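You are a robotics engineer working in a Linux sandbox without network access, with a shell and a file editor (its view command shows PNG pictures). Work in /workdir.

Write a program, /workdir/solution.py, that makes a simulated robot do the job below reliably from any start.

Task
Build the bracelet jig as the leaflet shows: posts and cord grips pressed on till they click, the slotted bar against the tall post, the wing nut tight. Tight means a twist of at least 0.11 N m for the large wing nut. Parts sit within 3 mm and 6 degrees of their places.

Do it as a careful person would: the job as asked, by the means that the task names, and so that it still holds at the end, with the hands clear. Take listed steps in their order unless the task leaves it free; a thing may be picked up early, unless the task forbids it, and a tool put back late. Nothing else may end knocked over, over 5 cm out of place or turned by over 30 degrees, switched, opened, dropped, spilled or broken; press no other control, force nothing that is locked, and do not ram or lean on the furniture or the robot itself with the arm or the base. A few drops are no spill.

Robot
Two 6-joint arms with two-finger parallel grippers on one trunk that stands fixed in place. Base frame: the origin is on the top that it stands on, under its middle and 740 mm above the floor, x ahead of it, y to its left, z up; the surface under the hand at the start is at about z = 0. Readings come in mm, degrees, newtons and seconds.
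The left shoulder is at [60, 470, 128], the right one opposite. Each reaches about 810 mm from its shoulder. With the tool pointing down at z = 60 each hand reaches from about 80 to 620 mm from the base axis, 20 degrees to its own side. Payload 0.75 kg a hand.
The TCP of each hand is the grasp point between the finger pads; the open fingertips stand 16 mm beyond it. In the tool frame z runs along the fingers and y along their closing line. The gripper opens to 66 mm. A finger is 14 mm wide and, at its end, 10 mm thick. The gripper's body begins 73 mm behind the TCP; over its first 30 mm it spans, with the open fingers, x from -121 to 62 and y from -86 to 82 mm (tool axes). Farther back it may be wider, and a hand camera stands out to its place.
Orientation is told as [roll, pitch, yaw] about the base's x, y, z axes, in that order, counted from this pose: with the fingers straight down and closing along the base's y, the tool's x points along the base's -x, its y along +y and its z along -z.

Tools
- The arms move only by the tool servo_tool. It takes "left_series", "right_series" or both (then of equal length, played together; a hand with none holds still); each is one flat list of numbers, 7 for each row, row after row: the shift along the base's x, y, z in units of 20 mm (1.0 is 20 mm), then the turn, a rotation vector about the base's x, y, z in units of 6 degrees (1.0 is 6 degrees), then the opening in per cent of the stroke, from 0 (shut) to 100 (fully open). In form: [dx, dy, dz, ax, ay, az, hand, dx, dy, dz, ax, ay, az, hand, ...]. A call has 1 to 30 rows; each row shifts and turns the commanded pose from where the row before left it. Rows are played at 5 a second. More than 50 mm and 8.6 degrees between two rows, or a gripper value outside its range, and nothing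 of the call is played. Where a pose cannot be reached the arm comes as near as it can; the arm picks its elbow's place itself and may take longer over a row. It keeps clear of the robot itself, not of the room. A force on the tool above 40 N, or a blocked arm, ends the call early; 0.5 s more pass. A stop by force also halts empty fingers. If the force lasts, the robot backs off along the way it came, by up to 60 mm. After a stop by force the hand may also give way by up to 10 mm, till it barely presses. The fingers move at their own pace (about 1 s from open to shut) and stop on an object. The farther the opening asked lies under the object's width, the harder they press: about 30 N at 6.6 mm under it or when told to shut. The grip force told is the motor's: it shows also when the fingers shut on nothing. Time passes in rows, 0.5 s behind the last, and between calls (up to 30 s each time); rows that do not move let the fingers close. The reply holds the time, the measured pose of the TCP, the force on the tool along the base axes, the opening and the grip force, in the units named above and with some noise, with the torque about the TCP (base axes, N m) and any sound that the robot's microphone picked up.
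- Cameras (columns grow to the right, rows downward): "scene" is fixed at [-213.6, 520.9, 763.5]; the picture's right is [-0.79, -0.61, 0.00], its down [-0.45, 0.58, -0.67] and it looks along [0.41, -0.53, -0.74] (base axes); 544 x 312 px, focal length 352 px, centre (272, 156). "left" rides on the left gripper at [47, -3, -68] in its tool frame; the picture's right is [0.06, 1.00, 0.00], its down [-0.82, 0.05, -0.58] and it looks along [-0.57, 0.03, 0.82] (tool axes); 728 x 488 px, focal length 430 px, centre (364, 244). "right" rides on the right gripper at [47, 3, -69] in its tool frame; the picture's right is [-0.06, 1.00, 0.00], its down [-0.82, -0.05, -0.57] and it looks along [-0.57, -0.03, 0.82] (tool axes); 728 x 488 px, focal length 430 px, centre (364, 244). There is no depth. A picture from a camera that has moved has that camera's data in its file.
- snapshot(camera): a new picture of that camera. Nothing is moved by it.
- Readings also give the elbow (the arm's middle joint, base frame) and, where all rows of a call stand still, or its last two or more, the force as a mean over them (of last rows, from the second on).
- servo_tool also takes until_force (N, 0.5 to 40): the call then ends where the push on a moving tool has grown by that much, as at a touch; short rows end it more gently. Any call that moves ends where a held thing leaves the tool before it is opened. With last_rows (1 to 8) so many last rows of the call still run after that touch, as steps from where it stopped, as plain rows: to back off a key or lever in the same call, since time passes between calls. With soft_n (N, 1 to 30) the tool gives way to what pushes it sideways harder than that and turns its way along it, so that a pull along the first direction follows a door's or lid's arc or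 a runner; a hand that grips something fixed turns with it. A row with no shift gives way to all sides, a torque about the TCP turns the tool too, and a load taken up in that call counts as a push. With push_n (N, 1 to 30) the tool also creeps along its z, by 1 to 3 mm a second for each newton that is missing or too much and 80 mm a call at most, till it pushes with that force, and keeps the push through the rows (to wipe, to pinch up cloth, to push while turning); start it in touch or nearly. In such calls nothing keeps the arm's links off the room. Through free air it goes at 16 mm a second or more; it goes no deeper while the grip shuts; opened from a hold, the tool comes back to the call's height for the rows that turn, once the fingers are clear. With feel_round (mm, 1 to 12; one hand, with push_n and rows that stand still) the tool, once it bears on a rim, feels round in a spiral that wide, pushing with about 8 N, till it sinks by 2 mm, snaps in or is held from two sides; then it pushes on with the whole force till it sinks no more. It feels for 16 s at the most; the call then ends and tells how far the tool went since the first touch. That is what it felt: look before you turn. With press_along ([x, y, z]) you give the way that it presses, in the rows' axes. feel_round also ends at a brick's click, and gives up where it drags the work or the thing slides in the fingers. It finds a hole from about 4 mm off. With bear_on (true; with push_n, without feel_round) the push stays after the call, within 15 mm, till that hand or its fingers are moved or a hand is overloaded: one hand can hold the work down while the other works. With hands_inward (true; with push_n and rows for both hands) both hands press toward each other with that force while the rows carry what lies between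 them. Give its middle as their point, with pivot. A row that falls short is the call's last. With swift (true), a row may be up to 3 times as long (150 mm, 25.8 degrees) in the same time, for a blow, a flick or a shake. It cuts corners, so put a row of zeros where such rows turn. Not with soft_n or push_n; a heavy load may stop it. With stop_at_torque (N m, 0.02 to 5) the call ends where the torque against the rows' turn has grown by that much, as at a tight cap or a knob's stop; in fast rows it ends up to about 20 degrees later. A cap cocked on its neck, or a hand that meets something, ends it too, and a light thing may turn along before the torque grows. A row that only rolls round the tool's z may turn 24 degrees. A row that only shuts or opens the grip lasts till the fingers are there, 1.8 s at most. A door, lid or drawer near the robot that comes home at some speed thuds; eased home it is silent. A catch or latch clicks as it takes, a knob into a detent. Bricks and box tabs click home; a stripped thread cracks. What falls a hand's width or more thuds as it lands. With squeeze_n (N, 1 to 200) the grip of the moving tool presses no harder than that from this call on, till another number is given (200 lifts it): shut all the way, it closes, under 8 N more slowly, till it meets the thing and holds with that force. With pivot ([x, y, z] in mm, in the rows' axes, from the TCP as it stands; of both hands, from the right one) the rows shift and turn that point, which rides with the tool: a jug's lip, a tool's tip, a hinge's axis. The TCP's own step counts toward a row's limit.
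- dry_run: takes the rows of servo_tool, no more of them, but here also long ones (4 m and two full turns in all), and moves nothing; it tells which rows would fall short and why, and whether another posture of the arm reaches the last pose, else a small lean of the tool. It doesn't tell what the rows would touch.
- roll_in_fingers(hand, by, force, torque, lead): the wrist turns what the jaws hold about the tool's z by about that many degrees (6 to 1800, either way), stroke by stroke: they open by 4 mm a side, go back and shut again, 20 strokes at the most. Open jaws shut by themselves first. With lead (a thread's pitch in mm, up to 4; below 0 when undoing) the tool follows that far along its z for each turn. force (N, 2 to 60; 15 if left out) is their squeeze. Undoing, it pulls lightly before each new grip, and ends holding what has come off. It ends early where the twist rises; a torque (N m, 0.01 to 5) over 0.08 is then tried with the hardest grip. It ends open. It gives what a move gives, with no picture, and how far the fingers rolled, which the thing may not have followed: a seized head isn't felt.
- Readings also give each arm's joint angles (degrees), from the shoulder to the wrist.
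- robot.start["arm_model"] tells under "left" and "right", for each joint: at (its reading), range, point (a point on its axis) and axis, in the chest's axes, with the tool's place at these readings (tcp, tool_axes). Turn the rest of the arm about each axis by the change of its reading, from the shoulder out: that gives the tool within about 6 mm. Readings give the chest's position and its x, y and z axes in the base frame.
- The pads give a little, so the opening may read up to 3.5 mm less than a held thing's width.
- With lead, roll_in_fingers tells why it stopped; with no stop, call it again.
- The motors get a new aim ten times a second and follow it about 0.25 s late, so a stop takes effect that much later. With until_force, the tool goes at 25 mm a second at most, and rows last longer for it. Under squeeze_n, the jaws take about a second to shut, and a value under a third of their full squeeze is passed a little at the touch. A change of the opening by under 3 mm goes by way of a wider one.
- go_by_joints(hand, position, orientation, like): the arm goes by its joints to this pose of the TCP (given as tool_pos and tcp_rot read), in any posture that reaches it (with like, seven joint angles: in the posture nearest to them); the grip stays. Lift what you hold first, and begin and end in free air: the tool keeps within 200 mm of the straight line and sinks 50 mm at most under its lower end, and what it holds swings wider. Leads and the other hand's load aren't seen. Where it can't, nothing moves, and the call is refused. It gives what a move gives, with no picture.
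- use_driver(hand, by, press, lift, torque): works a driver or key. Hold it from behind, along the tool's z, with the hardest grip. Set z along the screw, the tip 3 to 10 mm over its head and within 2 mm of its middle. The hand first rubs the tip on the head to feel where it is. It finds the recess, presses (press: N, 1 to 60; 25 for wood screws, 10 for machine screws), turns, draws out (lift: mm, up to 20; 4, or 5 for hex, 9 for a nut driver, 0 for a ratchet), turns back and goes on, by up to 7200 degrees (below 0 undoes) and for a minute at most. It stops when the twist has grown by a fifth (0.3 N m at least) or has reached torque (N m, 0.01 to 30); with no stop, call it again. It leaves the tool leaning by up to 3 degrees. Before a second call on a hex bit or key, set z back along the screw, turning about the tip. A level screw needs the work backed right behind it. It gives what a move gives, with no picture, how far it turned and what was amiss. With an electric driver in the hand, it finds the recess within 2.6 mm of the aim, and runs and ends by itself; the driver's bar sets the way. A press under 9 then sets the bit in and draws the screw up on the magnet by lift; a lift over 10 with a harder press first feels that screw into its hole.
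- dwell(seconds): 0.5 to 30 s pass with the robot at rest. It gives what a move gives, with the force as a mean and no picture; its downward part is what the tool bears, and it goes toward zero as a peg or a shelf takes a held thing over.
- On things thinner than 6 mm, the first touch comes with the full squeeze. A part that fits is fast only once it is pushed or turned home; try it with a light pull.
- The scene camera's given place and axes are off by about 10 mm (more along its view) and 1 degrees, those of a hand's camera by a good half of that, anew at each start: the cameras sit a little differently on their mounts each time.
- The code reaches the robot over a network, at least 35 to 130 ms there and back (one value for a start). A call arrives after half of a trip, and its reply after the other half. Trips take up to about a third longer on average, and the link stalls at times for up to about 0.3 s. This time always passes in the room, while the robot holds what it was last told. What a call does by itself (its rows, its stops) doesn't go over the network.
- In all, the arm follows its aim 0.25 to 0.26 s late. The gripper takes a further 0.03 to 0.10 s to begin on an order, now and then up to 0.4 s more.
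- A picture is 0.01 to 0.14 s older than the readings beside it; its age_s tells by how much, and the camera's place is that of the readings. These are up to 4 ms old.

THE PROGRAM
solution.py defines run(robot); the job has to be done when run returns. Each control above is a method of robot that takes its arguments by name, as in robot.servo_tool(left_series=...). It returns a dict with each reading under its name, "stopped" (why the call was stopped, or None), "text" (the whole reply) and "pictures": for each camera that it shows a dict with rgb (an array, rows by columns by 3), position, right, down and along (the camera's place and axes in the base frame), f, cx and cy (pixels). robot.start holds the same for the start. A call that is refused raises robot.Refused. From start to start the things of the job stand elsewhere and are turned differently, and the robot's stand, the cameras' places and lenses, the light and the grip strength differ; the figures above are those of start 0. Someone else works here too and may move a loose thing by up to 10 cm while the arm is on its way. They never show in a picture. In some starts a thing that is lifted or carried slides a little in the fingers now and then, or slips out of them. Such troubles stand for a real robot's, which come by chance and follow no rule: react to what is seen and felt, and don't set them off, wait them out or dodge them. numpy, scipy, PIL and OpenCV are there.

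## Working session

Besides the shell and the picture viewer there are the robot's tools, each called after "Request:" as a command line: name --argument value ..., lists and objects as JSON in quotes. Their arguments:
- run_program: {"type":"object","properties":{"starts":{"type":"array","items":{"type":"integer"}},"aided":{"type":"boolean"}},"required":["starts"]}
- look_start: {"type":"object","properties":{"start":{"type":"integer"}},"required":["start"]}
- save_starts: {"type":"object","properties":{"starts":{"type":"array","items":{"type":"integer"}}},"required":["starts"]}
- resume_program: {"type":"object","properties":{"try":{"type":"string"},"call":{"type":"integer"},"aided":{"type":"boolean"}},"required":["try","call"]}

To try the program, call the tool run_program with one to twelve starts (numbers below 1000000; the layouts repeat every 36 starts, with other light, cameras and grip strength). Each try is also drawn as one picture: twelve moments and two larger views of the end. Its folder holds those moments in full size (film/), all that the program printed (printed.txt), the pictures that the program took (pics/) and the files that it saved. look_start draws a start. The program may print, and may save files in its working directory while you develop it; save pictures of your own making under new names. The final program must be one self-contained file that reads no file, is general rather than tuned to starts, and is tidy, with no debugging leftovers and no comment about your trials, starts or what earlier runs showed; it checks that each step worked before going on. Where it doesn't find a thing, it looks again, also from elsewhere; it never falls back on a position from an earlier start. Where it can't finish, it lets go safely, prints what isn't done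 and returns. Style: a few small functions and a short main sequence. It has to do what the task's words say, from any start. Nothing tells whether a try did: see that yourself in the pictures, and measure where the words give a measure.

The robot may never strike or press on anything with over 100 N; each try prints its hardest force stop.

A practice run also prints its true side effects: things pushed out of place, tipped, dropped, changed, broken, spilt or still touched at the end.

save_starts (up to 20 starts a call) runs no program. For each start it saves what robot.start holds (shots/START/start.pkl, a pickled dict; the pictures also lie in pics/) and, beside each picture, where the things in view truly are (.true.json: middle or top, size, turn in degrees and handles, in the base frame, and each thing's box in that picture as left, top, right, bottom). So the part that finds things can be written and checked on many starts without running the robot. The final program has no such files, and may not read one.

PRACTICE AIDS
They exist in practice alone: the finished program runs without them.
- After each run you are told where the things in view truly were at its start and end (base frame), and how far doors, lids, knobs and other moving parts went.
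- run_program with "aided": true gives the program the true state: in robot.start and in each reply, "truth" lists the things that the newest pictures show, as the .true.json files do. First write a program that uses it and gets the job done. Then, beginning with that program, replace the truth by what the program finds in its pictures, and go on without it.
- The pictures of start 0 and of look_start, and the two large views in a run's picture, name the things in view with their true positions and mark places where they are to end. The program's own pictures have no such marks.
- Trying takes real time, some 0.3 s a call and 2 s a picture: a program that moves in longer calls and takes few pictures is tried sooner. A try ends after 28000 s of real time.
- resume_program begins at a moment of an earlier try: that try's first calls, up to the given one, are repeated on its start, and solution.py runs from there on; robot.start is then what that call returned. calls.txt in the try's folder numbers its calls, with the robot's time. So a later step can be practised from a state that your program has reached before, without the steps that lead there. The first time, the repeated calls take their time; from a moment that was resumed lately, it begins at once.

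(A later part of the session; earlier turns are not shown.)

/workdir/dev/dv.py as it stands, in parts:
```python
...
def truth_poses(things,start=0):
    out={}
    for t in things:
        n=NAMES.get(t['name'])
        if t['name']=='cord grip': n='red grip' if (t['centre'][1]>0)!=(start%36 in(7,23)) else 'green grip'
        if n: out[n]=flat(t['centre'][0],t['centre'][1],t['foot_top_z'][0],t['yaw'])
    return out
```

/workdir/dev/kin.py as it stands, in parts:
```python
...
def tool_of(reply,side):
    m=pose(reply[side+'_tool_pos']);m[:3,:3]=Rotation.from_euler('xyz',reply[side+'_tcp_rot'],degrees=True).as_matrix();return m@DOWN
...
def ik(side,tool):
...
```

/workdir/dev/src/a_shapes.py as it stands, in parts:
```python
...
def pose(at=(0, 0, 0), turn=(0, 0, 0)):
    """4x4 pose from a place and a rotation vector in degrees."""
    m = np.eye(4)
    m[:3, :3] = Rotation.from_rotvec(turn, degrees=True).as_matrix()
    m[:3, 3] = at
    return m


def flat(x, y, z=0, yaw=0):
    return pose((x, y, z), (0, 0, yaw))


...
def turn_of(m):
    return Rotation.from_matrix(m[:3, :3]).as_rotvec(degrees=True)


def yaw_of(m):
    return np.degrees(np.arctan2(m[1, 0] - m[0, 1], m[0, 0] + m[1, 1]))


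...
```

```bash
cd /workdir/dev; cat src/c_view.py src/d_search.py kin.py
```

```text
def ramp(x, lo, hi):
    return np.clip((x - lo) / (hi - lo), 0, 1)


class View:
    """One picture, with how well each pixel's colour fits each material."""

    def __init__(self, picture, table_colour=None):
        self.rgb = picture["rgb"].astype(np.float32)
        self.f, self.centre = picture["f"], np.array([picture["cx"], picture["cy"]]) - 0.5
        self.told = pose(picture["position"])
        self.told[:3, :3] = Rotation.from_matrix(np.c_[picture["right"], picture["down"], picture["along"]]).as_matrix()
        self.table_colour = self.bluest() if table_colour is None else table_colour
        r, g, b = cv2.split(np.log((cv2.GaussianBlur(self.rgb, (0, 0), 0.6) + 6) / (self.table_colour + 6)))
        warm, pink, light = r - b, r - g, (r + g + b) / 3
        dark = ramp(light, -0.65, -1.0) * ramp(np.abs(pink), 0.45, 0.3) * ramp(warm, 0.55, 0.4)
        red, green = ramp(pink - 0.5 * (g - b), 0.4, 0.65), ramp(g - np.maximum(r, b), 0.15, 0.35)
        wood = ramp(warm, 0.18, 0.34) * (1 - dark) * (1 - red) * (1 - green)
        table = np.clip(1 - wood - dark - red - green, 0, 1)
        self.fits = np.dstack([table, wood, wood, red, green, dark, 1 - red - green, dark]).astype(np.float32)

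    def bluest(self):
        pixels = self.rgb[::4, ::4].reshape(-1, 3)
        pixels = pixels[(pixels.min(1) > 45) & (pixels.max(1) < 250)]
        blue = pixels[:, 2] / pixels[:, 0]
        return np.median(pixels[blue > np.quantile(blue, 0.95) * 0.95], axis=0)

    def project(self, p):
        return p[..., :2] / np.maximum(p[..., 2:], 1) * self.f + self.centre

    def rays(self, uv):
        return np.c_[(uv - self.centre) / self.f, np.ones(len(uv))]

    def inside(self, uv, margin=2):
        return ((uv > margin) & (uv < np.array(self.rgb.shape[1::-1]) - 1 - margin)).all(-1)


def sample(image, uv):
    uv = uv.astype(np.float32)
    return cv2.remap(image, uv[..., 0], uv[..., 1], cv2.INTER_LINEAR, borderMode=cv2.BORDER_REPLICATE)


def visible_edges(view, shape, m, others):
    """The shape's edge points that the camera sees: index, pixel, pixel step along the edge, material on each side."""
    p = apply(m, shape.point)
    front1, front2 = (((n @ m[:3, :3].T) * p).sum(1) < 0 for n in (shape.n1, shape.n2))
    sharp = (shape.n1 * shape.n2).sum(1) < 0.8
    uv = view.project(p)
    i = np.flatnonzero(((front1 != front2) | (front1 & sharp)) & view.inside(uv) & (p[:, 2] > 20))
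    step = view.project(p[i] + shape.along[i] @ m[:3, :3].T) - uv[i]
    across = unit(step[:, ::-1] * [1, -1])
    seen = cast([(shape, m), *others], view.rays(np.vstack([uv[i], uv[i] - 1.5 * across, uv[i] + 1.5 * across])))
    depth, material, normal = (np.split(a, 3) for a in seen)
    alike = (material[1] == material[2]) & (((normal[1] * normal[2]).sum(1) > 0.9) | (material[1] == FINGER))
    keep = (depth[0] > p[i, 2] - 0.5) & (np.minimum(depth[1], depth[2]) > p[i, 2] * 0.9) & ~alike
    return i[keep], uv[i][keep], step[keep], np.c_[material[1], material[2]][keep]


def edge_strength(view, uv, step, sides, reach):
    """For each edge point, how much the picture looks like that edge at each pixel offset across it."""
    across = unit(step[:, ::-1] * [1, -1])
    line = uv[:, None] + np.arange(-reach - 2, reach + 3)[:, None] * across[:, None]
    colour = sum(sample(view.rgb, line + k * step[:, None]) for k in (-0.4, -0.2, 0, 0.2, 0.4)) / 5
    slope = np.linalg.norm(colour[:, 3:-1] - colour[:, 1:-3], axis=2)
    slope /= np.sqrt(colour[:, 2:-2].mean(2) + 20) * 0.12 * np.sqrt(view.table_colour.mean() / 170)
    u, v = np.clip(line.round().astype(int), 0, np.array(view.rgb.shape[1::-1]) - 1).transpose(2, 0, 1)
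    near, far = (view.fits[v, u, sides[:, k, None]] for k in (0, 1))
    tinted = (sides != STEEL).all(1)[:, None]
    near, far = (np.where((sides[:, k, None] == TABLE) & tinted, 1 - other, own)
                 for k, own, other in ((0, near, far), (1, far, near)))
    return slope / (slope + 30) * (0.1 + near[:, :-4] * far[:, 4:]) * view.inside(line[:, 2:-2], 0), across


def peaks(strength):
    """Offsets (to a fraction of a pixel) and heights of the local maxima in each row."""
    a, b, c = strength[:, :-2], strength[:, 1:-1], strength[:, 2:]
    top = (b > a) & (b >= c)
    offset = np.arange(b.shape[1]) - b.shape[1] // 2 + top * 0.5 * (a - c) / np.minimum(a - 2 * b + c, -1e-9)
    return offset, b * top


def nudge(m, x):
    return m @ pose(x[:3], x[3:])


def gap(a, b):
    """Shift (mm) and turn (degrees) from pose a to pose b, in a's axes."""
    d = inv(a) @ b
    return np.r_[d[:3, 3], turn_of(d)]


def pixel_rates(view, m, points, across):
    """How far each point moves across its edge in the picture for each of the six ways to nudge the pose."""
    p = apply(m, points)
    way = view.f / p[:, 2:] * np.c_[across, -(across * p[:, :2]).sum(1) / p[:, 2]] @ m[:3, :3]
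    return np.c_[way, np.radians(np.cross(points, way))]


def fit(view, shape, m, slack, others=(), reaches=(14, 7, 4), prior=None):
    """Moves a pose (in the camera's frame) till the shape's edges lie on the picture's.

    slack is how far (3 x mm, 3 x degrees) it may well lie from the prior. Gives the pose, the share of edge
    points that found an edge, and how sure the pose is (information matrix).
    """
    prior = m if prior is None else prior
    stiff = np.diag(1 / np.square(np.asarray(slack, float)))
    for reach in reaches:
        i, uv, step, sides = visible_edges(view, shape, m, others)
        if len(i) < 8:
            return m, 0.0, stiff
        strength, across = edge_strength(view, uv, step, sides, reach)
        offset, height = peaks(strength)
        length = np.minimum(np.linalg.norm(step, axis=1), 8) / 25
        for spread in np.geomspace(reach / 2, max(reach / 6, 0.7), 5):
            miss = offset - ((view.project(apply(m, shape.point[i])) - uv) * across).sum(1)[:, None]
            odds = height ** 2 * np.exp(-0.5 * (miss / spread) ** 2)
            found = odds.sum(1) / (odds.sum(1) + 0.01)
            pull = (odds * miss).sum(1) / (odds.sum(1) + 1e-9)
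            rates = pixel_rates(view, m, shape.point[i], across)
            weighted = rates.T * (length * found / min(spread, 1.5) ** 2)
            sure = weighted @ rates + stiff
            m = nudge(m, np.linalg.solve(sure, weighted @ pull - stiff @ gap(prior, m)))
    return m, float(np.average(found, weights=length)), sure


def outline_contrast(view, eye, shape, lie, places, width, own, hidden):
    """For many places (x, y, yaw) at once: how much more the part's colour shows inside its outline than outside."""
    size = np.linalg.norm(shape.along, axis=1)
    i = np.searchsorted(np.cumsum(size), np.linspace(0.002, 0.998, 130) * size.sum())
    point, n1, n2 = apply(lie, shape.point[i]), shape.n1[i] @ lie[:3, :3].T, shape.n2[i] @ lie[:3, :3].T
    m = np.tile(np.eye(4), (len(places), 1, 1))
    c, s = np.cos(np.radians(places[:, 2])), np.sin(np.radians(places[:, 2]))
    m[:, 0, 0], m[:, 0, 1], m[:, 1, 0], m[:, 1, 1], m[:, :2, 3] = c, -s, s, c, places[:, :2]
    eyes = np.einsum("hji,hj->hi", m[:, :3, :3], eye[:3, 3] - m[:, :3, 3])
    outline = (eyes @ n1.T > (point * n1).sum(1)) != (eyes @ n2.T > (point * n2).sum(1))
    m, shown, value = (inv(eye) @ m)[:, :3].astype(np.float32), outline.astype(np.float32), 0
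    for sign in (1, -1):
        probe = np.c_[point - sign * width * unit(n1 + n2), np.ones(len(i))].astype(np.float32)
        uv = view.project((m @ probe.T).transpose(0, 2, 1))
        shown *= view.inside(uv) * (1 - sample(hidden, uv))
        value = value + sign * sample(own, uv)
    return (value * shown).sum(1) / (0.7 * shown.sum(1) + 0.3 * outline.sum(1))


def search(view, eye, shape, lie, seeds, own, hidden, keep=3):
    """The few best places for a part that lies on the table in a given way, starting from seed places."""
    rng = np.random.default_rng(0)
    extent = np.ptp(shape.point, axis=0).max()
    places, width = seeds, min(8, extent / 7)
    for count in (60, 30, 12, keep):
        score = outline_contrast(view, eye, shape, lie, places, width, own, hidden)
        best = []
        for _ in range(count):
            best.append(places[score.argmax()])
            d = np.abs(places - best[-1])
            near = 1.5 * width if count > keep else extent / 4
            score[np.hypot(np.hypot(d[:, 0], d[:, 1]), np.radians(np.abs((d[:, 2] + 180) % 360 - 180)) * extent / 2) < near] = -1
        best = np.array(best)
        spread = width * np.array([0.8, 0.8, 100 / extent])
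        places = np.vstack([best, (best + rng.normal(size=(600 // count, count, 3)) * spread).reshape(-1, 3)])
        width = max(width * 0.7, 2)
    return [flat(x, y, 0, yaw) @ lie for x, y, yaw in best]


def agreement(view, shape, m, others):
    """How well the picture's colours match the part's: the worst of its materials, and how much of it shows."""
    uv = view.project(apply(m, shape.point))
    grid = np.stack(np.meshgrid(*np.linspace(uv.min(0), uv.max(0), 30).T), -1).reshape(-1, 2)
    depth, material, _ = cast([(shape, m)], view.rays(grid))
    grid, depth, material = (a[np.isfinite(depth)] for a in (grid, depth, material))
    shown = view.inside(grid) & (cast(others, view.rays(grid))[0] > depth)
    u, v = grid[shown].round().astype(int).T
    match = view.fits[v, u, material[shown]]
    scores = [match[material[shown] == k].mean() for k in set(material[shown]) if (material[shown] == k).sum() > 8]
    return min(scores, default=0), shown.sum() / max(len(shown), 1)
DOWN=np.diag([-1.,1,-1,1])
def tool_of(reply,side):
    m=pose(reply[side+'_tool_pos']);m[:3,:3]=Rotation.from_euler('xyz',reply[side+'_tcp_rot'],degrees=True).as_matrix();return m@DOWN
def joints_of(reply,side): return np.delete(reply[side+'_joint angles'],2)
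def fk(side,q):
    s=1 if side=='right' else -1
    fr=[flat(60,-470*s,128,s*q[0])]
    fr.append(fr[-1]@pose(turn=(0,q[1],0)))
    fr.append(fr[-1]@pose((60,0,300),(0,q[2]-90,0)))
    fr.append(fr[-1]@pose((300,0,0),(s*q[3],0,0)))
    fr.append(fr[-1]@pose(turn=(0,q[4],0)))
    fr.append(fr[-1]@pose(turn=(s*q[5],0,0)))
    return fr,fr[-1]@pose((199.7,0,0),(0,-90,0))@DOWN
def ik(side,tool):
    s=1 if side=='right' else -1
    w=tool[:3,3]-199.7*tool[:3,2]-[60,-470*s,128]
    az=np.arctan2(w[1],w[0]);r=np.hypot(w[0],w[1]);d=np.hypot(r,w[2]);U=np.hypot(60,300)
    a=np.arccos(np.clip((U*U+d*d-300**2)/(2*U*d),-1,1));b=np.arccos(np.clip((U*U+300**2-d*d)/(2*U*300),-1,1))
    lean=np.pi/2-np.arctan2(w[2],r)-a
    q1,q2=np.degrees(az)*s,np.degrees(lean-np.arctan2(60,300));q3=180-np.degrees(b)+np.degrees(np.arctan2(60,300))
    fore=flat(0,0,0,np.degrees(az))@pose(turn=(0,q2+q3-90,0))
    W=(fore.T@tool@inv(pose(turn=(0,-90,0))@DOWN))[:3,:3] if 0 else fore[:3,:3].T@tool[:3,:3]@(pose(turn=(0,-90,0))@DOWN)[:3,:3].T
    e=Rotation.from_matrix(W).as_euler('XYX',degrees=True)
    return np.array([q1,q2,q3,s*e[0],e[1],s*e[2]])
```

```bash
cd /workdir/dev; cat dv.py lib0.py; cat an3.py
```

```text
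import pickle,json,glob,os,sys,time
for f in ['a_shapes','c_view']: exec(open(f'/workdir/dev/src/{f}.py').read())
from PIL import Image
np.set_printoptions(precision=2,suppress=True,linewidth=170)
def loadpic(path):
    d=json.load(open(path.replace('.png','.json')));d['rgb']=np.array(Image.open(path).convert('RGB'));return d
def overlay(view,bodies,sc=2,crop=True,others=()):
    im=cv2.resize(view.rgb.astype('uint8'),None,fx=sc,fy=sc,interpolation=cv2.INTER_CUBIC);allp=[]
    for k,(s,m) in enumerate(bodies):
        i,uv,step,sides=visible_edges(view,s,m,[b for j,b in enumerate(bodies) if j!=k]+list(others))
        for a,d in zip(uv,step):
            p,q=((a-d*.25+.5)*sc-.5)*16,((a+d*.25+.5)*sc-.5)*16
            cv2.line(im,tuple(p.astype(int).tolist()),tuple(q.astype(int).tolist()),[(255,0,255),(0,80,255),(0,255,255),(255,255,0)][k%4],1,cv2.LINE_AA,4)
        allp.append(uv)
    if crop and len(np.vstack(allp)):
        allp=np.vstack(allp)*sc;lo=np.maximum(allp.min(0)-25,0).astype(int);hi=(allp.max(0)+25).astype(int);im=im[lo[1]:hi[1],lo[0]:hi[0]]
    return im
def sheet(ims,out='/workdir/dev/m.png',W=1600):
    x=y=h=0;pos=[]
    for i in ims:
        if x+i.shape[1]>W and x: x=0;y+=h;h=0
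        pos.append((x,y));x+=i.shape[1]+2;h=max(h,i.shape[0]+2)
    im=Image.new('RGB',(W,y+h))
    for i,p in zip(ims,pos): im.paste(Image.fromarray(np.ascontiguousarray(i)),p)
    im.save(out)
def calibrate(make,params,free,shots,rounds=4,slack=(20,20,20,8,8,8),reaches=(6,4)):
    """shots: list of [view, pose, others]"""
    from scipy.optimize import least_squares
    for r in range(rounds):
        s=make(**params);data=[]
        for sh in shots:
            v,m,o=sh;m,q,_=fit(v,s,m,slack,o,reaches);sh[1]=m
            i,uv,step,sides=visible_edges(v,s,m,o);st,ac=edge_strength(v,uv,step,sides,5)
            off,h=peaks(st);sc=h**2*np.exp(-.5*(off/2.5)**2);k=sc.argmax(1);n=np.arange(len(i))
            ok=h[n,k]>.2;data.append((i[ok],(uv+off[n,k][:,None]*ac)[ok],ac[ok],np.minimum(np.linalg.norm(step,axis=1),8)[ok]/8))
        from scipy.spatial import cKDTree
        D=[]
        for f in free:
            s2=make(**{**params,f:params[f]+.01});t=cKDTree(np.c_[s2.point,s2.n1+s2.n2]);j=t.query(np.c_[s.point,s.n1+s.n2])[1]
            d=s2.point[j]-s.point;u=unit(s2.along[j]);d-=u*(d*u).sum(1)[:,None];d[np.linalg.norm(d,axis=1)>.05]=0;D.append(d/.01)
        D=np.array(D)
        def res(x):
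            P=s.point+np.tensordot(x[:len(free)],D,1);out=[x[:len(free)]*.3]
            for k,(sh,(i,q,ac,w)) in enumerate(zip(shots,data)):
                y=x[len(free)+6*k:][:6];out+=[((sh[0].project(apply(nudge(sh[1],y),P[i]))-q)*ac).sum(1)*np.sqrt(w),y*.1]
            return np.concatenate(out)
        sol=least_squares(res,np.zeros(len(free)+6*len(shots)),loss='soft_l1',f_scale=.4)
        for k,f in enumerate(free): params[f]=round(params[f]+sol.x[k],3)
        for k,sh in enumerate(shots): sh[1]=nudge(sh[1],sol.x[len(free)+6*k:][:6])
    print({k:round(float(params[k]),2) for k in free},'median res',np.median(np.abs(sol.fun)).round(2))
    return make(**params)
for f in ['b_parts','d_search']: exec(open(f'/workdir/dev/src/{f}.py').read())
exec(open('/workdir/dev/kin.py').read())
NAMES={'ruled jig base':'base','slotted jig bar':'bar','nylon washer':'washer','tall jig post':'tall post','large wing nut':'wing nut','short jig post':'short post','hardware rest':'rest'}
def truth_poses(things,start=0):
    out={}
    for t in things:
        n=NAMES.get(t['name'])
        if t['name']=='cord grip': n='red grip' if (t['centre'][1]>0)!=(start%36 in(7,23)) else 'green grip'
        if n: out[n]=flat(t['centre'][0],t['centre'][1],t['foot_top_z'][0],t['yaw'])
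    return out
import numpy as np, pickle, os, time
from scipy.spatial.transform import Rotation as Rot
R0=np.diag([-1.,1,-1])
def rpy2R(a): return Rot.from_euler('xyz',a,degrees=True).as_matrix()@R0
def R2rpy(R): return Rot.from_matrix(R@R0).as_euler('xyz',degrees=True)
class Arm:
    def __init__(s,robot,side):
        s.r=robot;s.side=side;s.last=robot.start;s.grip=100
        s.p,s.R=s.pose()
    def pose(s): return np.array(s.last[s.side+'_tool_pos'],float),rpy2R(s.last[s.side+'_tcp_rot'])
    def rows(s,p,R,step=40,rstep=8):
        d=np.array(p,float)-s.p; w=Rot.from_matrix(R@s.R.T).as_rotvec(degrees=True)
        n=int(max(1,np.ceil(np.linalg.norm(d)/step),np.ceil(np.linalg.norm(w)/rstep)))
        return [list(d/n/20)+list(w/n/6)+[s.grip] for i in range(n)]
    def go(s,p,rpy=None,hold=1,step=40,**k):
        R=s.R if rpy is None else rpy2R(rpy)
        rows=s.rows(p,R,step)+[[0]*6+[s.grip]]*hold
        for i in range(0,len(rows),30):
            s.last=s.r.servo_tool(**{s.side+'_series':[float(v) for r in rows[i:i+30] for v in r]},**k)
        s.p,s.R=np.array(p,float),R
        l=s.last
        print(s.side,'cmd',np.round(p,1),np.round(R2rpy(R),1),'got',l[s.side+'_tool_pos'],l[s.side+'_tcp_rot'],'F',l[s.side+'_contact_force'],'stop',l['stopped'],'t',l['time'],'pics',list(l['pictures']))
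        return l
def _go(s,p,rpy=None,hold=1,step=40,**k):
    R=s.R if rpy is None else rpy2R(rpy)
    rows=s.rows(p,R,step)+[[0]*6+[s.grip]]*hold
    for i in range(0,len(rows),30):
        s.last=s.r.servo_tool(**{s.side+'_series':[float(v) for r in rows[i:i+30] for v in r]},**k)
    s.p,s.R=np.array(p,float),R
    l=s.last
    print(s.side,'cmd',np.round(p,1),np.round(R2rpy(R),1),'got',l[s.side+'_tool_pos'],l[s.side+'_tcp_rot'],'F',l[s.side+'_contact_force'],'stop',l['stopped'],'t',l['time'])
    extra=[x for x in l['text'].split('\n') if not x.startswith(('left_','right_','chest','time','left joints','right joints'))]
    if extra: print('   ',extra)
    if np.linalg.norm(s.pose()[0]-s.p)>15: s.p,s.R=s.pose()
    return l
Arm.go=_go
def look(A,T,yaw,pitch=0,h=60,back=0):
    R=rpy2R([0,pitch,yaw])
    p=np.array(T,float)-R[:,2]*h+R[:,0]*back
    A.go(p,[0,pitch,yaw],hold=2)
    return A.r.snapshot(camera=A.side)
exec(open('/workdir/dev/dv.py').read())
from scipy.optimize import least_squares
AX=[2,1,1,0,1,0]
def grav(side,q):
    fr,t=fk(side,q);coms=[apply(fr[1],[[20,0,200]])[0],apply(fr[2],[[150,0,0]])[0],apply(fr[4],[[90,0,0]])[0]];ms=[.8,.8,.7];first=[1,2,5]
    s=1 if side=='right' else -1
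    return np.array([sum(m*np.cross(c-fr[j][:3,3],[0,0,-9.81e-3])@fr[j][:3,AX[j]] for c,m,f in zip(coms,ms,first) if j<=f)*(s if AX[j]!=1 else 1) for j in range(6)])
for st in map(int,sys.argv[1:]):
  O,W=pickle.load(open(f'/workdir/dev/obs{st}.pkl','rb'));names=list(W)
  for side in['left','right']:
    E=[o for o in O if o['side']==side and o['obs']];last=None
    for k,o in enumerate(E):
        o['T']=tool_of(o['read'],side);o['q']=ik(side,o['T']);o['g']=grav(side,o['q']);o['dir']=np.sign(o['q']-E[max(k-1,0)]['q'])
    C=[o for o in E if o['tag']=='cal']
    for mode in['off','off+sag','off+sag+mount','off+sag+mount+dir']:
        def cam(x,o):
            q=o['q']+x[:6]+x[6:12]*o['g']*('sag' in mode)+x[18:24]*o['dir']*('dir' in mode)+x[24:30]*np.tanh(o['g']*10)*('sag' in mode)
            return nudge(fk(side,q)[1],x[12:18]*('mount' in mode))@inv(o['H'])
        def res(x,EE=C,raw=False):
            out=[x[:6]/3,x[6:12]/3,x[12:18]/3,x[18:30]/2,x[30:]/.4];R=[]
            for o in EE:
                c=cam(x,o)
                for n,(m,I,q) in o['obs'].items():
                    w=W[n]@flat(*x[30+3*names.index(n):][:2],0,x[32+3*names.index(n)]);d=gap(m,inv(c)@w)
                    Cv=np.linalg.inv(I)+np.diag([.5,.5,.5,.3,.3,.3])**2;out.append(np.linalg.solve(np.linalg.cholesky(Cv),d))
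                    if m[2,3]<230: R.append(np.r_[w[:3,:3]@d[:3],w[:3,:3]@d[3:]])
            return np.array(R) if raw else np.concatenate(out)
        r=least_squares(res,np.zeros(30+3*len(names)),loss='soft_l1',max_nfev=15);R=res(r.x,raw=True)
        print(st,side,mode,'rms',np.sqrt((R**2).mean(0)))
        if mode in('off+sag','off+sag+mount+dir'): print('     off',r.x[:6],'sag',r.x[6:12],'play',r.x[24:30],'\n     mount',r.x[12:18],'dir',r.x[18:24])
        if mode=='off+sag+mount': xs=r.x.copy();Rs=res(r.x,[dict(o,obs=dict(list(o['obs'].items())[:1])) for o in E if o['tag']=='step'],True);print('     steps std',Rs.std(0) if len(Rs) else None)
```

```bash
cd /workdir; cat dev/an2.py; cat solution.py; ls shots/0 shots/0/pics; cat shots/0/pics/*scene.true.json | head -c 2500
```

```text
exec(open('/workdir/dev/dv.py').read())
st=int(sys.argv[1])
L,T,P0=pickle.load(open(f'/workdir/runs/007_start{st}/log.pkl','rb'));W=truth_poses(T,st);W.pop('wing nut',0);W.pop('washer',0)
F=fingers(66);out=[]
rng=np.random.default_rng(0)
for side in['left','right']:
    E=[e for e in L if e['side']==side];tc=np.median([View(e['pic']).table_colour for e in E[:20]],0)
    v=View(E[0]['pic'],tc);M=inv(v.told)@tool_of(E[0]['read'],side);H,q,_=fit(v,F,M,(8,8,8,.6,.6,.6),reaches=(60,40,25,14,7,4));print(side,q,gap(M,H),tc)
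    prev={}
    for e in E:
        v=View(e['pic'],tc);obs={}
        for n,w in W.items():
            S=SHAPES[n];m=inv(v.told)@w;p=apply(m,S.point)
            if v.inside(v.project(p)).mean()<.4 or p[:,2].mean()>330 or p[:,2].min()<20: continue
            others=[(F,H)]
            if e['tag']=='step' and n in prev: c=[inv(v.told)@prev[n]]
            else:
                own=np.max([v.fits[...,k] for k in set(S.material)-{STEEL}],0)
                seeds=np.array([w[0,3],w[1,3],yaw_of(w)])+rng.normal(size=(800,3))*[9,9,3]
                c=[inv(v.told)@x for x in search(v,v.told,S,np.eye(4),seeds,own,np.ascontiguousarray(v.fits[...,DARK]),1)]
            r=max([fit(v,S,x,(10,10,10,4,4,4),others) for x in c],key=lambda r:r[1])
            a=agreement(v,S,r[0],others)
            if r[1]>.8 and a[1]>.4: obs[n]=(r[0],r[2],r[1]);prev[n]=v.told@r[0]
        out.append(dict(side=side,tag=e['tag'],read=e['read'],told=v.told,obs=obs,H=H,cmd=e['cmd']))
    print([len(o['obs']) for o in out if o['side']==side])
pickle.dump((out,W),open(f'/workdir/dev/obs{st}.pkl','wb'))
exec(open('/workdir/dev/lib0.py').read())
LOG=[]
def snap(A,tag):
    r=A.r.snapshot(camera=A.side)
    LOG.append(dict(tag=tag,side=A.side,cmd=(A.p.copy(),A.R.copy()),pic=r['pictures'][A.side],read={k:v for k,v in A.last.items() if k not in('pictures','text')}))
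def run(robot):
    L=Arm(robot,'left');R=Arm(robot,'right')
    T={t['name']+str(int(t['centre'][1]>0)):t for t in robot.start['truth']}
    rng=np.random.default_rng(1)
    R.go([200,-350,220],[0,0,60]); L.go([200,350,220],[0,0,-60])
    for A,sg in((L,1),(R,-1)):
        tg=[t for t in robot.start['truth'] if t['centre'][0]<330 and t['centre'][1]*sg>-40 and np.hypot(*t['centre'][:2])>160 and 'nut' not in t['name'] and 'washer' not in t['name']]
        for t in tg:
            c=np.array(t['centre']);az=np.degrees(np.arctan2(c[1]-470*sg,c[0]-60))
            for k in range(7):
                yaw=az+rng.uniform(-100,100);pitch=rng.uniform(-25,5);roll=rng.uniform(-10,10)
                Rm=rpy2R([roll,pitch,yaw]);p=c*[1,1,0]+[0,0,50]-Rm[:,2]*rng.uniform(45,90)
                A.go(p,[roll,pitch,yaw],hold=2)
                if 'short by' in A.last['text']: A.p,A.R=A.pose()
                snap(A,'cal')
        # small steps over the last thing
        for d in [(0,0,-3)]*3+[(1,0,0)]*6+[(-1,0,0)]*8+[(0,1,0)]*8+[(0,-1,0)]*8+[(0,0,1)]*8:
            A.go(A.p+d,hold=1);snap(A,'step')
        A.go([200,350*sg,220],[0,0,-60*sg])
    pickle.dump((LOG,robot.start['truth'],{s:robot.start['pictures'][s] for s in('left','right')}),open('log.pkl','wb'))
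shots/0:
pics
start.pkl

shots/0/pics:
000_left.json
000_left.png
000_left.true.json
000_right.json
000_right.png
000_right.true.json
000_scene.json
000_scene.png
000_scene.true.json
{"time_s": 0.0, "things": [{"name": "ruled jig base", "centre": [292.0, 184.0, 27.0], "size": [208.0, 42.0, 54.0], "yaw": 65.0, "tilt": 0, "foot_top_z": [0.0, 54.0], "box": [157, 165, 239, 213]}, {"name": "slotted jig bar", "centre": [107.0, 56.0, 12.0], "size": [190.0, 42.0, 23.0], "yaw": -73.0, "tilt": 0, "foot_top_z": [0.0, 23.0], "box": [264, 165, 303, 227]}, {"name": "nylon washer", "centre": [312.0, -18.0, 18.0], "size": [22.0, 21.0, 3.0], "yaw": -117.0, "tilt": 0, "foot_top_z": [16.0, 19.0], "box": [241, 139, 248, 145]}, {"name": "tall jig post", "centre": [159.0, -118.0, 29.0], "size": [18.0, 42.0, 58.0], "yaw": 26.0, "tilt": 0, "foot_top_z": [0.0, 58.0], "box": [302, 130, 311, 155]}, {"name": "large wing nut", "centre": [239.0, -233.0, 8.0], "size": [33.0, 14.0, 16.0], "yaw": 41.0, "tilt": 0, "foot_top_z": [0.0, 16.0], "box": [300, 114, 311, 120]}, {"name": "short jig post", "centre": [52.0, 239.0, 23.0], "size": [18.0, 42.0, 47.0], "yaw": 9.0, "tilt": 0, "foot_top_z": [0.0, 47.0], "box": [247, 240, 265, 268]}, {"name": "cord grip", "centre": [85.0, 295.0, 12.0], "size": [25.0, 49.0, 24.0], "yaw": 104.0, "tilt": 0, "foot_top_z": [0.0, 24.0], "box": [217, 256, 242, 277]}, {"name": "cord grip", "centre": [147.0, -258.0, 12.0], "size": [25.0, 49.0, 24.0], "yaw": 167.0, "tilt": 0, "foot_top_z": [0.0, 24.0], "box": [326, 116, 343, 131]}, {"name": "hardware rest", "centre": [299.0, -42.0, 8.0], "size": [100.0, 44.0, 16.0], "yaw": -117.0, "tilt": 0, "foot_top_z": [0.0, 16.0], "box": [235, 133, 271, 153]}, {"name": "jig leaflet", "centre": [485.0, -4.0, 133.0], "size": [420.0, 193.0, 265.0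], "yaw": -89.0, "tilt": 0, "foot_top_z": [0.0, 265.0], "box": [131, 15, 265, 180]}, {"name": "masking tape roll", "centre": [570.0, 450.0, 12.0], "size": [68.0, 65.0, 24.0], "yaw": -90.0, "tilt": 0, "foot_top_z": [0.0, 24.0], "box": [33, 191, 50, 214]}, {"name": "sealed paste pot", "centre": [550.0, 550.0, 42.0], "size": [75.0, 75.0, 83.0], "yaw": -90.0, "tilt": 0, "foot_top_z": [0.0, 83.0], "box": [0, 204, 30, 247]}]}
```

View /workdir/start0/pics/000_scene.png

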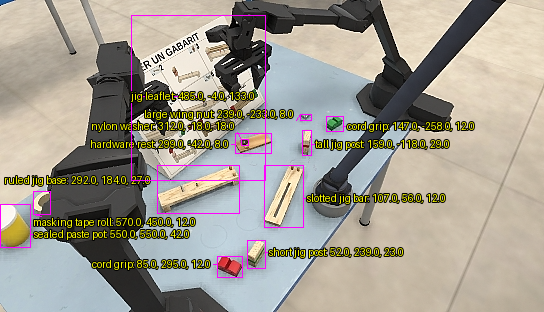

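View /workdir/start0/pics/000_right.png

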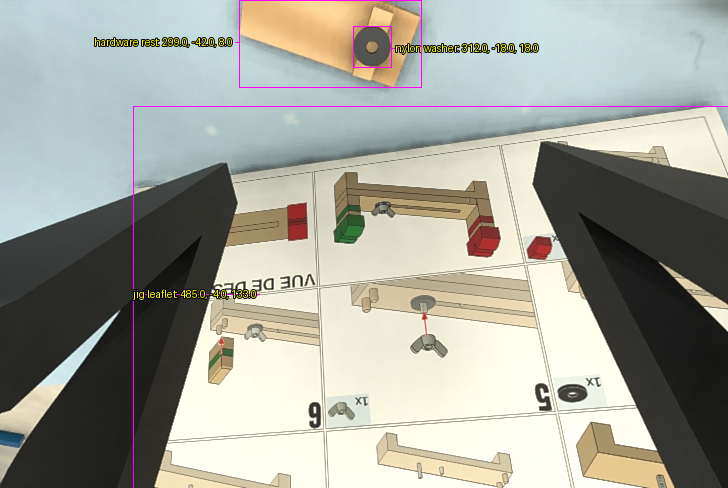

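```bash
cd /workdir/dev; cat > lay.py <<'E'
exec(open('/workdir/dev/dv.py').read())
LAY={}
for s in range(36):
    T={}
    for f in glob.glob(f'/workdir/shots/{s}/pics/*.true.json'):
        for t in json.load(open(f))['things']: T[t['name']+str(t['centre'])]=t
    P=truth_poses(T.values(),s);lf=[t for t in T.values() if 'leaflet' in t['name']]
    st=pickle.load(open(f'/workdir/shots/{s}/start.pkl','rb'))
    LAY[s]=(P,lf,st['left_tool_pos'],st['right_tool_pos'])
if __name__=='__main__':
  for s,(P,lf,l,r) in LAY.items():
    print(s,' '.join(f"{n[:2]}{'' if n[:2]!='ba' else n[2]}:{P[n][0,3]:.0f},{P[n][1,3]:.0f},{yaw_of(P[n]):.0f}" if n in P else n[:2]+':-' for n in ['base','tall post','bar','washer','wing nut','short post','red grip','green grip']),'L',lf and (lf[0]['centre'][:2],lf[0]['yaw']))
E
python lay.py
```

```text
0 bas:292,184,65 ta:159,-118,26 bar:107,56,-73 wa:312,-18,-117 wi:239,-233,41 sh:52,239,9 re:85,295,104 gr:147,-258,167 L ([485.0, -4.0], -89.0)
1 bas:192,-50,-173 ta:-46,-93,121 bar:194,113,-167 wa:166,-162,-97 wi:- sh:123,16,62 re:27,194,159 gr:57,-330,-98 L ([472.0, 94.0], -93.0)
2 bas:90,-50,-90 ta:8,-115,-56 bar:266,61,29 wa:217,-85,-63 wi:164,-249,100 sh:26,179,-161 re:180,337,137 gr:16,-228,64 L ([498.0, -74.0], -93.0)
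3 bas:90,-50,-90 ta:130,-306,-72 bar:155,41,86 wa:229,-113,-95 wi:270,-249,118 sh:24,185,24 re:122,225,108 gr:33,-275,-165 L ([436.0, -173.0], -95.0)
4 bas:171,-144,89 ta:65,-156,138 bar:233,119,99 wa:255,-197,-108 wi:309,-37,3 sh:87,41,-152 re:145,173,56 gr:97,-310,62 L ([491.0, -45.0], -93.0)
5 bas:209,85,-101 ta:170,-200,4 bar:170,-104,170 wa:- wi:355,-234,92 sh:80,41,-65 re:23,258,103 gr:66,-279,-44 L ([480.0, -172.0], -90.0)
6 bas:90,-50,-90 ta:9,-224,-16 bar:222,144,-100 wa:- wi:- sh:23,123,-154 re:54,250,-87 gr:157,-189,64 L ([445.0, -82.0], -91.0)
7 bas:210,-50,90 ta:288,-22,-110 bar:121,-54,-110 wa:86,119,62 wi:68,269,-178 sh:194,-245,-63 re:101,-311,13 gr:187,157,-54 L []
8 bas:90,50,-90 ta:131,-111,1 bar:233,33,-88 wa:215,-163,-91 wi:309,-182,129 sh:84,268,-106 re:209,176,0 gr:24,-305,-2 L ([427.0, 112.0], -97.0)
9 bas:139,65,-93 ta:39,-81,73 bar:253,131,115 wa:217,-102,-114 wi:- sh:65,127,-32 re:197,301,135 gr:172,-309,29 L ([506.0, -125.0], -90.0)
10 bas:243,-13,-1 ta:117,-225,122 bar:204,145,-88 wa:225,-134,-68 wi:308,-196,71 sh:40,188,82 re:103,266,-48 gr:207,-305,116 L ([502.0, 138.0], -96.0)
11 bas:125,-110,-93 ta:197,-206,-18 bar:216,-32,79 wa:300,-183,-109 wi:- sh:223,139,142 re:- gr:223,-427,-151 L ([497.0, -91.0], -98.0)
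12 bas:90,50,-90 ta:145,-72,-18 bar:227,126,76 wa:- wi:372,-111,106 sh:34,107,154 re:116,333,-163 gr:144,-240,122 L ([445.0, 146.0], -100.0)
13 bas:90,-50,-90 ta:106,-241,66 bar:227,57,94 wa:- wi:- sh:18,142,-62 re:286,266,-22 gr:190,-352,110 L ([515.0, -8.0], -93.0)
14 bas:123,109,-83 ta:308,-64,-69 bar:287,137,-41 wa:230,-103,-90 wi:240,10,178 sh:34,115,-38 re:135,294,-124 gr:169,-251,58 L []
15 bas:90,50,-90 ta:100,-112,30 bar:262,103,-81 wa:189,-69,-55 wi:189,-176,20 sh:0,118,91 re:91,321,150 gr:123,-245,-45 L ([449.0, -57.0], -85.0)
16 bas:47,-192,102 ta:90,1,-117 bar:283,153,68 wa:- wi:- sh:128,199,54 re:108,264,-36 gr:171,-302,80 L []
17 bas:90,-50,-90 ta:7,-163,-74 bar:296,-28,-108 wa:93,-219,-72 wi:180,-180,18 sh:72,109,-157 re:208,164,-39 gr:254,-224,86 L ([498.0, -151.0], -92.0)
18 bas:90,50,-90 ta:59,-94,-93 bar:204,149,-80 wa:180,-23,-87 wi:334,-185,-137 sh:9,177,143 re:158,341,14 gr:95,-264,-78 L ([424.0, 119.0], -89.0)
19 bas:116,-48,104 ta:76,-266,155 bar:273,-30,24 wa:275,-215,-94 wi:166,-206,9 sh:- re:122,332,104 gr:177,-264,74 L ([505.0, -78.0], -95.0)
20 bas:90,50,-90 ta:54,-123,96 bar:241,102,-135 wa:155,-118,-111 wi:338,-197,7 sh:83,316,57 re:252,278,-3 gr:49,-223,89 L ([499.0, 59.0], -93.0)
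21 bas:90,50,-90 ta:137,-142,53 bar:213,77,106 wa:242,-120,-90 wi:159,-70,-85 sh:0,102,-29 re:43,279,-2 gr:265,-249,-76 L ([448.0, 55.0], -103.0)
22 bas:125,-99,-79 ta:113,-280,-81 bar:261,30,-55 wa:- wi:- sh:172,168,38 re:62,190,155 gr:200,-389,71 L ([482.0, 30.0], -83.0)
23 bas:172,-98,96 ta:190,247,-145 bar:116,108,-169 wa:- wi:75,202,45 sh:278,-53,113 re:160,-275,-136 gr:212,346,59 L []
24 bas:129,-51,-93 ta:115,-205,-128 bar:265,124,77 wa:227,-64,-56 wi:260,-227,175 sh:189,136,-36 re:136,279,-11 gr:295,-313,77 L ([502.0, -92.0], -91.0)
25 bas:90,-50,-90 ta:14,-115,-49 bar:272,12,25 wa:263,-97,-125 wi:231,-210,-77 sh:37,114,-150 re:208,269,140 gr:56,-240,-54 L ([506.0, -61.0], -90.0)
26 bas:90,50,-90 ta:30,-130,75 bar:236,118,-126 wa:235,-39,-104 wi:280,-148,169 sh:70,242,-29 re:224,256,51 gr:172,-290,-9 L ([470.0, 104.0], -90.0)
27 bas:135,-73,-90 ta:44,-143,121 bar:236,136,97 wa:- wi:- sh:-16,217,-84 re:118,210,170 gr:213,-379,-122 L ([450.0, 100.0], -87.0)
28 bas:90,0,-90 ta:-1,-142,-90 bar:245,44,-152 wa:- wi:290,-222,162 sh:48,147,-10 re:119,275,-150 gr:25,-226,30 L ([498.0, 73.0], -83.0)
29 bas:90,-50,-90 ta:53,-252,129 bar:232,2,157 wa:282,-185,-113 wi:309,-229,86 sh:127,104,14 re:199,273,62 gr:118,-291,-14 L ([491.0, -135.0], -81.0)
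30 bas:90,-50,-90 ta:123,-195,-18 bar:230,-41,87 wa:187,-262,-58 wi:309,-203,156 sh:113,88,89 re:143,275,-133 gr:2,-332,-139 L ([475.0, 39.0], -88.0)
31 bas:129,-40,-99 ta:26,-200,-131 bar:285,77,-81 wa:244,-243,-62 wi:40,-113,123 sh:77,161,96 re:168,275,-65 gr:76,-341,150 L ([504.0, 72.0], -94.0)
32 bas:90,50,-90 ta:52,-178,-151 bar:225,45,15 wa:258,-117,-68 wi:160,-228,85 sh:38,217,90 re:154,314,63 gr:190,-357,16 L ([470.0, 149.0], -82.0)
33 bas:102,-76,87 ta:36,-181,178 bar:225,99,-84 wa:237,-119,-93 wi:- sh:-13,186,143 re:63,126,117 gr:173,-289,-114 L ([415.0, -122.0], -79.0)
34 bas:90,50,-90 ta:63,-150,132 bar:240,7,-22 wa:- wi:- sh:2,208,-104 re:163,296,40 gr:115,-268,-99 L ([480.0, 137.0], -95.0)
35 bas:98,74,-87 ta:70,-104,-82 bar:217,237,-101 wa:- wi:259,-188,-60 sh:5,164,-125 re:16,259,-170 gr:34,-269,-69 L ([455.0, 11.0], -91.0)
```

```bash
cd /workdir/dev; cat > an6.py <<'E'
exec(open('/workdir/dev/dv.py').read())
O,W=pickle.load(open(f'/workdir/dev/obs0.pkl','rb'))
E=[o for o in O if o['side']=='left']
C0=inv(tool_of(E[0]['read'],'left'))@E[0]['told']
for k,o in enumerate(E[:45]):
    T=tool_of(o['read'],'left');print(k,o['tag'],gap(C0,inv(T)@o['told']),ik('left',T).round(1))
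print(E[0]['read'].keys())
E
python an6.py; cat /workdir/shots/0/pics/000_left.json; python - <<'E'
import pickle
s=pickle.load(open('/workdir/shots/0/start.pkl','rb'));print(s.keys());print(s['pictures']['left'].keys())
E
```

```text
0 cal [-0.  0.  0. -0.  0. -0.] [ 45.    6.6 100.1   7.5  77.5  -4.9]
1 cal [-0.3  -0.51 -0.22 -0.08 -0.14  0.1 ] [ 48.1  -4.5 119.6   4.8  52.7 -41.9]
2 cal [ 0.29  0.17  0.28 -0.11 -0.07 -0.05] [ 59.5 -11.1 128.9 -17.7  42.3  30.5]
3 cal [-0.41 -0.2  -0.15 -0.07 -0.01 -0.01] [ 47.8   6.1 104.7   5.1  71.2 -38.7]
4 cal [-1.38 -0.66 -0.47 -0.04 -0.07 -0.04] [ 41.3   9.  104.   14.7  73.2 -88.1]
5 cal [-0.55  0.28  0.74 -0.06 -0.   -0.06] [ 62.   -4.9 115.7 -16.7  61.5  67.9]
6 cal [-1.17  0.86  1.08 -0.08  0.02 -0.09] [ 53.8   6.1 106.3  -4.6  68.9  96.2]
7 cal [-1.99  0.29  0.66 -0.12 -0.04 -0.05] [ 65.7  -5.7 121.3  -3.3  66.7 175.3]
8 cal [-0.64 -0.31  0.09 -0.05  0.    0.05] [ 95.1 -20.7 128.8  -2.5  73.4  29.5]
9 cal [-1.94 -0.43  0.11 -0.1  -0.02  0.01] [  83.9  -17.1  133.6    8.1   66.1 -103.1]
10 cal [-0.04 -0.29  0.09 -0.12 -0.04  0.  ] [ 92.9 -17.2 131.9  -0.7  68.7  29.5]
11 cal [-0.4   0.28  0.48 -0.1   0.02 -0.06] [102.6 -22.3 132.1  -8.8  70.   81.6]
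12 cal [-1.62 -0.63 -0.15 -0.12 -0.03  0.  ] [ 94.9 -24.6 133.3  -2.6  68.6 -66.3]
13 cal [-1.65 -0.88 -0.15 -0.09 -0.01 -0.08] [ 89.8 -13.8 130.9   2.3  69.1 -65.1]
14 cal [-0.3   0.47  0.84 -0.05  0.04 -0.02] [ 83.3 -23.5 135.2  -0.4  76.5  72.3]
15 cal [-1.34 -0.61 -0.83 -0.09  0.04 -0.06] [ 44.9 -48.6 150.6  23.3  72.5 -87.1]
16 cal [-0.25  0.41  0.57 -0.04 -0.02 -0.06] [108.1 -41.5 146.8 -16.4  71.3  97.7]
17 cal [-0.41  0.79  0.32 -0.04  0.06 -0.06] [ 70.6 -35.5 143.4   8.7  71.   47.2]
18 cal [-0.43  0.7   1.11 -0.12  0.01 -0.05] [ 98.1 -28.9 143.6 -11.3  68.8 100.1]
19 cal [-0.09 -0.01  0.24 -0.04  0.   -0.04] [ 87.3 -26.2 133.9  -2.6  80.1  41. ]
20 cal [-0.23 -0.19  0.1  -0.11 -0.06 -0.06] [106.7 -38.2 148.8 -17.6  66.8  64.8]
21 step [-0.26 -0.03  0.16 -0.12  0.01 -0.06] [106.7 -38.2 149.2 -17.6  66.2  64.9]
22 step [ 0.02 -0.24  0.26 -0.13 -0.03 -0.09] [106.7 -38.1 149.6 -17.7  65.7  65.1]
23 step [ 0.09 -0.14  0.34 -0.08 -0.03 -0.01] [107.6 -37.7 150.  -18.2  65.1  66.6]
24 step [-0.47  0.14  0.47 -0.09 -0.08 -0.04] [107.4 -37.8 150.1 -18.2  65.   66.4]
25 step [-0.12 -0.47  0.22 -0.15 -0.01 -0.02] [106.8 -37.7 150.1 -18.1  64.8  65.7]
26 step [-0.13 -0.1   0.31 -0.07 -0.03 -0.05] [106.5 -37.7 150.2 -18.2  64.8  65.4]
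27 step [-0.2  -0.05  0.36 -0.07 -0.03 -0.04] [106.4 -37.7 150.2 -18.2  64.8  65.4]
28 step [-0.15 -0.49  0.15 -0.13 -0.05 -0.03] [105.8 -37.7 150.3 -18.2  64.7  64.8]
29 step [-0.06  0.02  0.13 -0.08 -0.09 -0.05] [105.6 -37.8 150.3 -18.2  64.7  64.6]
30 step [-0.19 -0.06  0.19 -0.09  0.01 -0.03] [105.6 -37.9 150.4 -18.2  64.6  64.5]
31 step [ 0.03  0.13  0.31 -0.1  -0.09 -0.06] [106.1 -37.8 150.3 -18.2  64.7  65. ]
32 step [-0.24  0.06  0.36 -0.11  0.   -0.04] [106.1 -37.9 150.4 -18.2  64.6  65. ]
33 step [-0.24 -0.12  0.14 -0.13 -0.02 -0.06] [106.3 -37.9 150.4 -18.2  64.7  65.1]
34 step [-0.3   0.3   0.18 -0.04 -0.08 -0.03] [107.1 -37.8 150.4 -18.3  64.8  66.2]
35 step [-0.3   0.3   0.18 -0.04 -0.07 -0.02] [107.1 -37.8 150.4 -18.3  64.8  66.2]
36 step [ 0.22  0.01  0.22 -0.09 -0.04 -0.07] [108.  -37.5 150.3 -18.2  64.8  66.9]
37 step [ 0.22  0.01  0.22 -0.09 -0.04 -0.06] [108.  -37.5 150.3 -18.2  64.8  66.9]
38 step [-0.44 -0.07  0.36 -0.08  0.   -0.03] [108.2 -37.7 150.4 -18.2  64.9  67.1]
39 step [-0.11 -0.21  0.66 -0.04 -0.02 -0.04] [108.6 -37.9 150.4 -18.3  65.5  67.5]
40 step [-0.53  0.08  0.52 -0.08  0.03 -0.02] [108.7 -38.  150.4 -18.2  65.5  67.5]
41 step [-0.36  0.04  0.64 -0.13 -0.07 -0.03] [108.7 -38.1 150.4 -18.2  65.6  67.6]
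42 step [-0.31  0.14  0.3  -0.09 -0.03  0.  ] [108.8 -38.7 150.6 -18.2  65.9  67.5]
43 step [ 0.06  0.    0.33 -0.1   0.02 -0.03] [109.1 -38.8 150.7 -18.2  66.   67.7]
44 step [-0.29 -0.11  0.15 -0.11  0.01 -0.01] [109.  -39.2 150.9 -18.2  66.1  67.6]
dict_keys(['stopped', 'time', 'left_tool_pos', 'left_tcp_rot', 'left_contact_force', 'left_mean force', 'left_torque', 'left_grip_width', 'left_grip_force', 'left_joint angles', 'left_elbow', 'right_tool_pos', 'right_tcp_rot', 'right_contact_force', 'right_mean force', 'right_torque', 'right_grip_width', 'right_grip_force', 'right_joint angles', 'right_elbow', "left joints allow a turn about the tool's z of", 'chest position', 'chest axes', 'truth'])
{"position": [288.5, 248.7, 295.8], "right": [-0.055, 0.9984, 0.0107], "down": [0.8226, 0.0392, 0.5673], "along": [0.566, 0.04, -0.8234], "f": 429.6, "cx": 364.0, "cy": 244.0, "age_s": 0.089}dict_keys(['stopped', 'text', 'time', 'left_tool_pos', 'left_tcp_rot', 'left_contact_force', 'left_torque', 'left_grip_width', 'left_grip_force', 'left_joint angles', 'left_elbow', 'right_tool_pos', 'right_tcp_rot', 'right_contact_force', 'right_torque', 'right_grip_width', 'right_grip_force', 'right_joint angles', 'right_elbow', 'chest position', 'chest axes', 'pictures', 'arm_model'])
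dict_keys(['position', 'right', 'down', 'along', 'f', 'cx', 'cy', 'age_s', 'rgb'])
```

```bash
cd /workdir/dev; cat > an6.py <<'E'
exec(open('/workdir/dev/dv.py').read())
for st in (0,4,14):
  O,W=pickle.load(open(f'/workdir/dev/obs{st}.pkl','rb'))
  for side in('left','right'):
    E=[o for o in O if o['side']==side and o['tag']=='step' and o['obs']]
    if not E: continue
    C0=inv(tool_of(E[0]['read'],side))@E[0]['told']
    for n in E[0]['obs']:
      F=[o for o in E if n in o['obs']]
      a=np.array([(o['told']@o['obs'][n][0])[:3,3] for o in F]);b=np.array([(tool_of(o['read'],side)@C0@o['obs'][n][0])[:3,3] for o in F])
      mad=lambda x:np.median(np.abs(np.diff(x,axis=0)),0)*1.05
      print(st,side,n,len(F),'told',mad(a),'tool',mad(b))
O,W=pickle.load(open(f'/workdir/dev/obs0.pkl','rb'))
print([o['read']['left_joint angles'][0] for o in O if o['side']=='left' and o['tag']=='step'])
print([ik('left',tool_of(o['read'],'left'))[0].round(2).item() for o in O if o['side']=='left' and o['tag']=='step'])
print(O[5]['read']['left_mean force'],O[5]['read']["left joints allow a turn about the tool's z of"])
E
python an6.py; cat /workdir/runs/007_start0/calls.txt | head -5
```

```text
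0 left base 41 told [0.18 0.21 0.13] tool [0.2  0.21 0.17]
0 left short post 41 told [0.09 0.15 0.22] tool [0.11 0.13 0.15]
0 left red grip 41 told [0.06 0.09 0.1 ] tool [0.11 0.11 0.1 ]
0 right base 41 told [0.09 0.27 0.17] tool [0.15 0.36 0.17]
4 left short post 41 told [0.16 0.17 0.08] tool [0.13 0.11 0.11]
4 left red grip 41 told [0.08 0.09 0.08] tool [0.09 0.08 0.08]
4 right base 1 told [nan nan nan] tool [nan nan nan]
4 right rest 41 told [0.12 0.13 0.11] tool [0.12 0.15 0.11]
14 left red grip 41 told [0.11 0.12 0.14] tool [0.15 0.07 0.19]
14 right tall post 41 told [0.14 0.17 0.19] tool [0.11 0.2  0.25]
14 right rest 41 told [0.07 0.31 0.22] tool [0.09 0.32 0.19]
[106.7, 106.7, 107.5, 107.3, 106.9, 106.4, 106.4, 105.9, 105.6, 105.7, 106.1, 106.2, 106.3, 107.1, 107.1, 107.9, 107.9, 108.2, 108.4, 108.7, 108.7, 108.8, 109.1, 109.1, 109.4, 109.4, 109.3, 109.0, 109.0, 108.9, 108.8, 108.7, 108.7, 108.4, 108.4, 108.4, 108.4, 108.3, 108.2, 108.2, 108.3]
[106.68, 106.68, 107.56, 107.39, 106.8, 106.47, 106.45, 105.84, 105.65, 105.62, 106.08, 106.1, 106.25, 107.14, 107.14, 107.97, 107.97, 108.16, 108.59, 108.72, 108.74, 108.77, 109.13, 108.99, 109.41, 109.46, 109.35, 109.05, 109.07, 109.11, 108.84, 108.76, 108.73, 108.24, 108.3, 108.41, 108.44, 108.37, 108.22, 108.29, 108.34]
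[-2.88, 6.64, -2.54] [240.0, -100.0]
1 2.6 s servo_tool
2 5.0 s servo_tool
3 7.1 s servo_tool
4 7.2 s snapshot
5 9.4 s servo_tool
numpy/_core/fromnumeric.py:3860: RuntimeWarning: Mean of empty slice.
  return _methods._mean(a, axis=axis, dtype=dtype,
numpy/_core/_methods.py:136: RuntimeWarning: invalid value encountered in divide
  ret = um.true_divide(
```

```bash
cd /workdir/dev; cat > /workdir/solution.py <<'E'
import pickle
for f in ['src/a_shapes','kin']: exec(open(f'/workdir/dev/{f}.py').read())
class A:
    def __init__(s,r,side): s.r=r;s.side=side;s.last=r.start;s.aim=tool_of(r.start,side)
    def q(s): return ik(s.side,tool_of(s.last,s.side))
    def play(s,poses,**k):
        rows=[]
        for p in poses:
            rows.append([*(p[:3,3]-s.aim[:3,3])/20,*turn_of(p@inv(s.aim))/6,100]);s.aim=p
        for i in range(0,len(rows),30): s.last=s.r.servo_tool(**{s.side+'_series':[float(v) for r in rows[i:i+30] for v in r]},**k)
    def go(s,T):
        a,b=ik(s.side,s.aim),ik(s.side,T);n=int(np.abs(b-a).max()/4)+2
        s.play([fk(s.side,a+(b-a)*t)[1] for t in np.linspace(0,1,n)[1:]])
def run(robot):
    L,R=A(robot,'left'),A(robot,'right');LOG=[]
    R.go(flat(200,-350,220,60)@DOWN)
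    for T in [flat(200,0,120,-60)@DOWN,flat(150,250,120,-20)@DOWN,flat(200,-60,130,-80)@pose(turn=(0,-15,0))@DOWN]:
        L.go(T);q0=ik('left',T);J=lambda d:fk('left',q0+d)[1]
        def log(tag): LOG.append((tag,ik('left',L.aim)-q0,L.q()-q0,L.last['time']))
        log('go')
        for d in np.r_[np.arange(0,1.3,.15),np.arange(1.2,-1.3,-.15),np.arange(-1.2,.1,.15)]:
            L.play([J(d)]);log('stair')
        for k in range(4):
            L.play([J(-1.3),J(-1.3),J(-.6),J(0)]);log('wig+')
        for k in range(3):
            L.play([J(1.3),J(1.3),J(.6),J(0)]);log('wig-')
        for k in range(4):
            L.play([J(a*(-1)**(i+k)) for i,a in enumerate(np.linspace(1,.2,9)) for _ in range(2)]+[J(0)]);log('dith')
        L.last=robot.dwell(seconds=5);log('dwell')
    pickle.dump(LOG,open('log.pkl','wb'))
    print(L.last['text'])
    # picture of the right gripper
    R.go(flat(250,-60,230,0)@DOWN)
    L.go(flat(250,230,250,-90)@pose(turn=(0,-35,0))@DOWN);robot.snapshot(camera='left')
    R.go(flat(250,-60,230,90)@DOWN);robot.snapshot(camera='left');robot.snapshot(camera='scene')
    R.go(flat(200,-350,220,60)@DOWN)
    L.go(flat(200,0,150,-90)@DOWN)
    r=robot.dry_run(left_series=[-1.,0,0,0,0,0,100]*10);print(r['text'],[k for k in r if k not in L.last])
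    r=robot.dry_run(left_series=[0,-1.,0,0,0,0,100]*10);print(r['text'])
E
```

```text
(no output)
```

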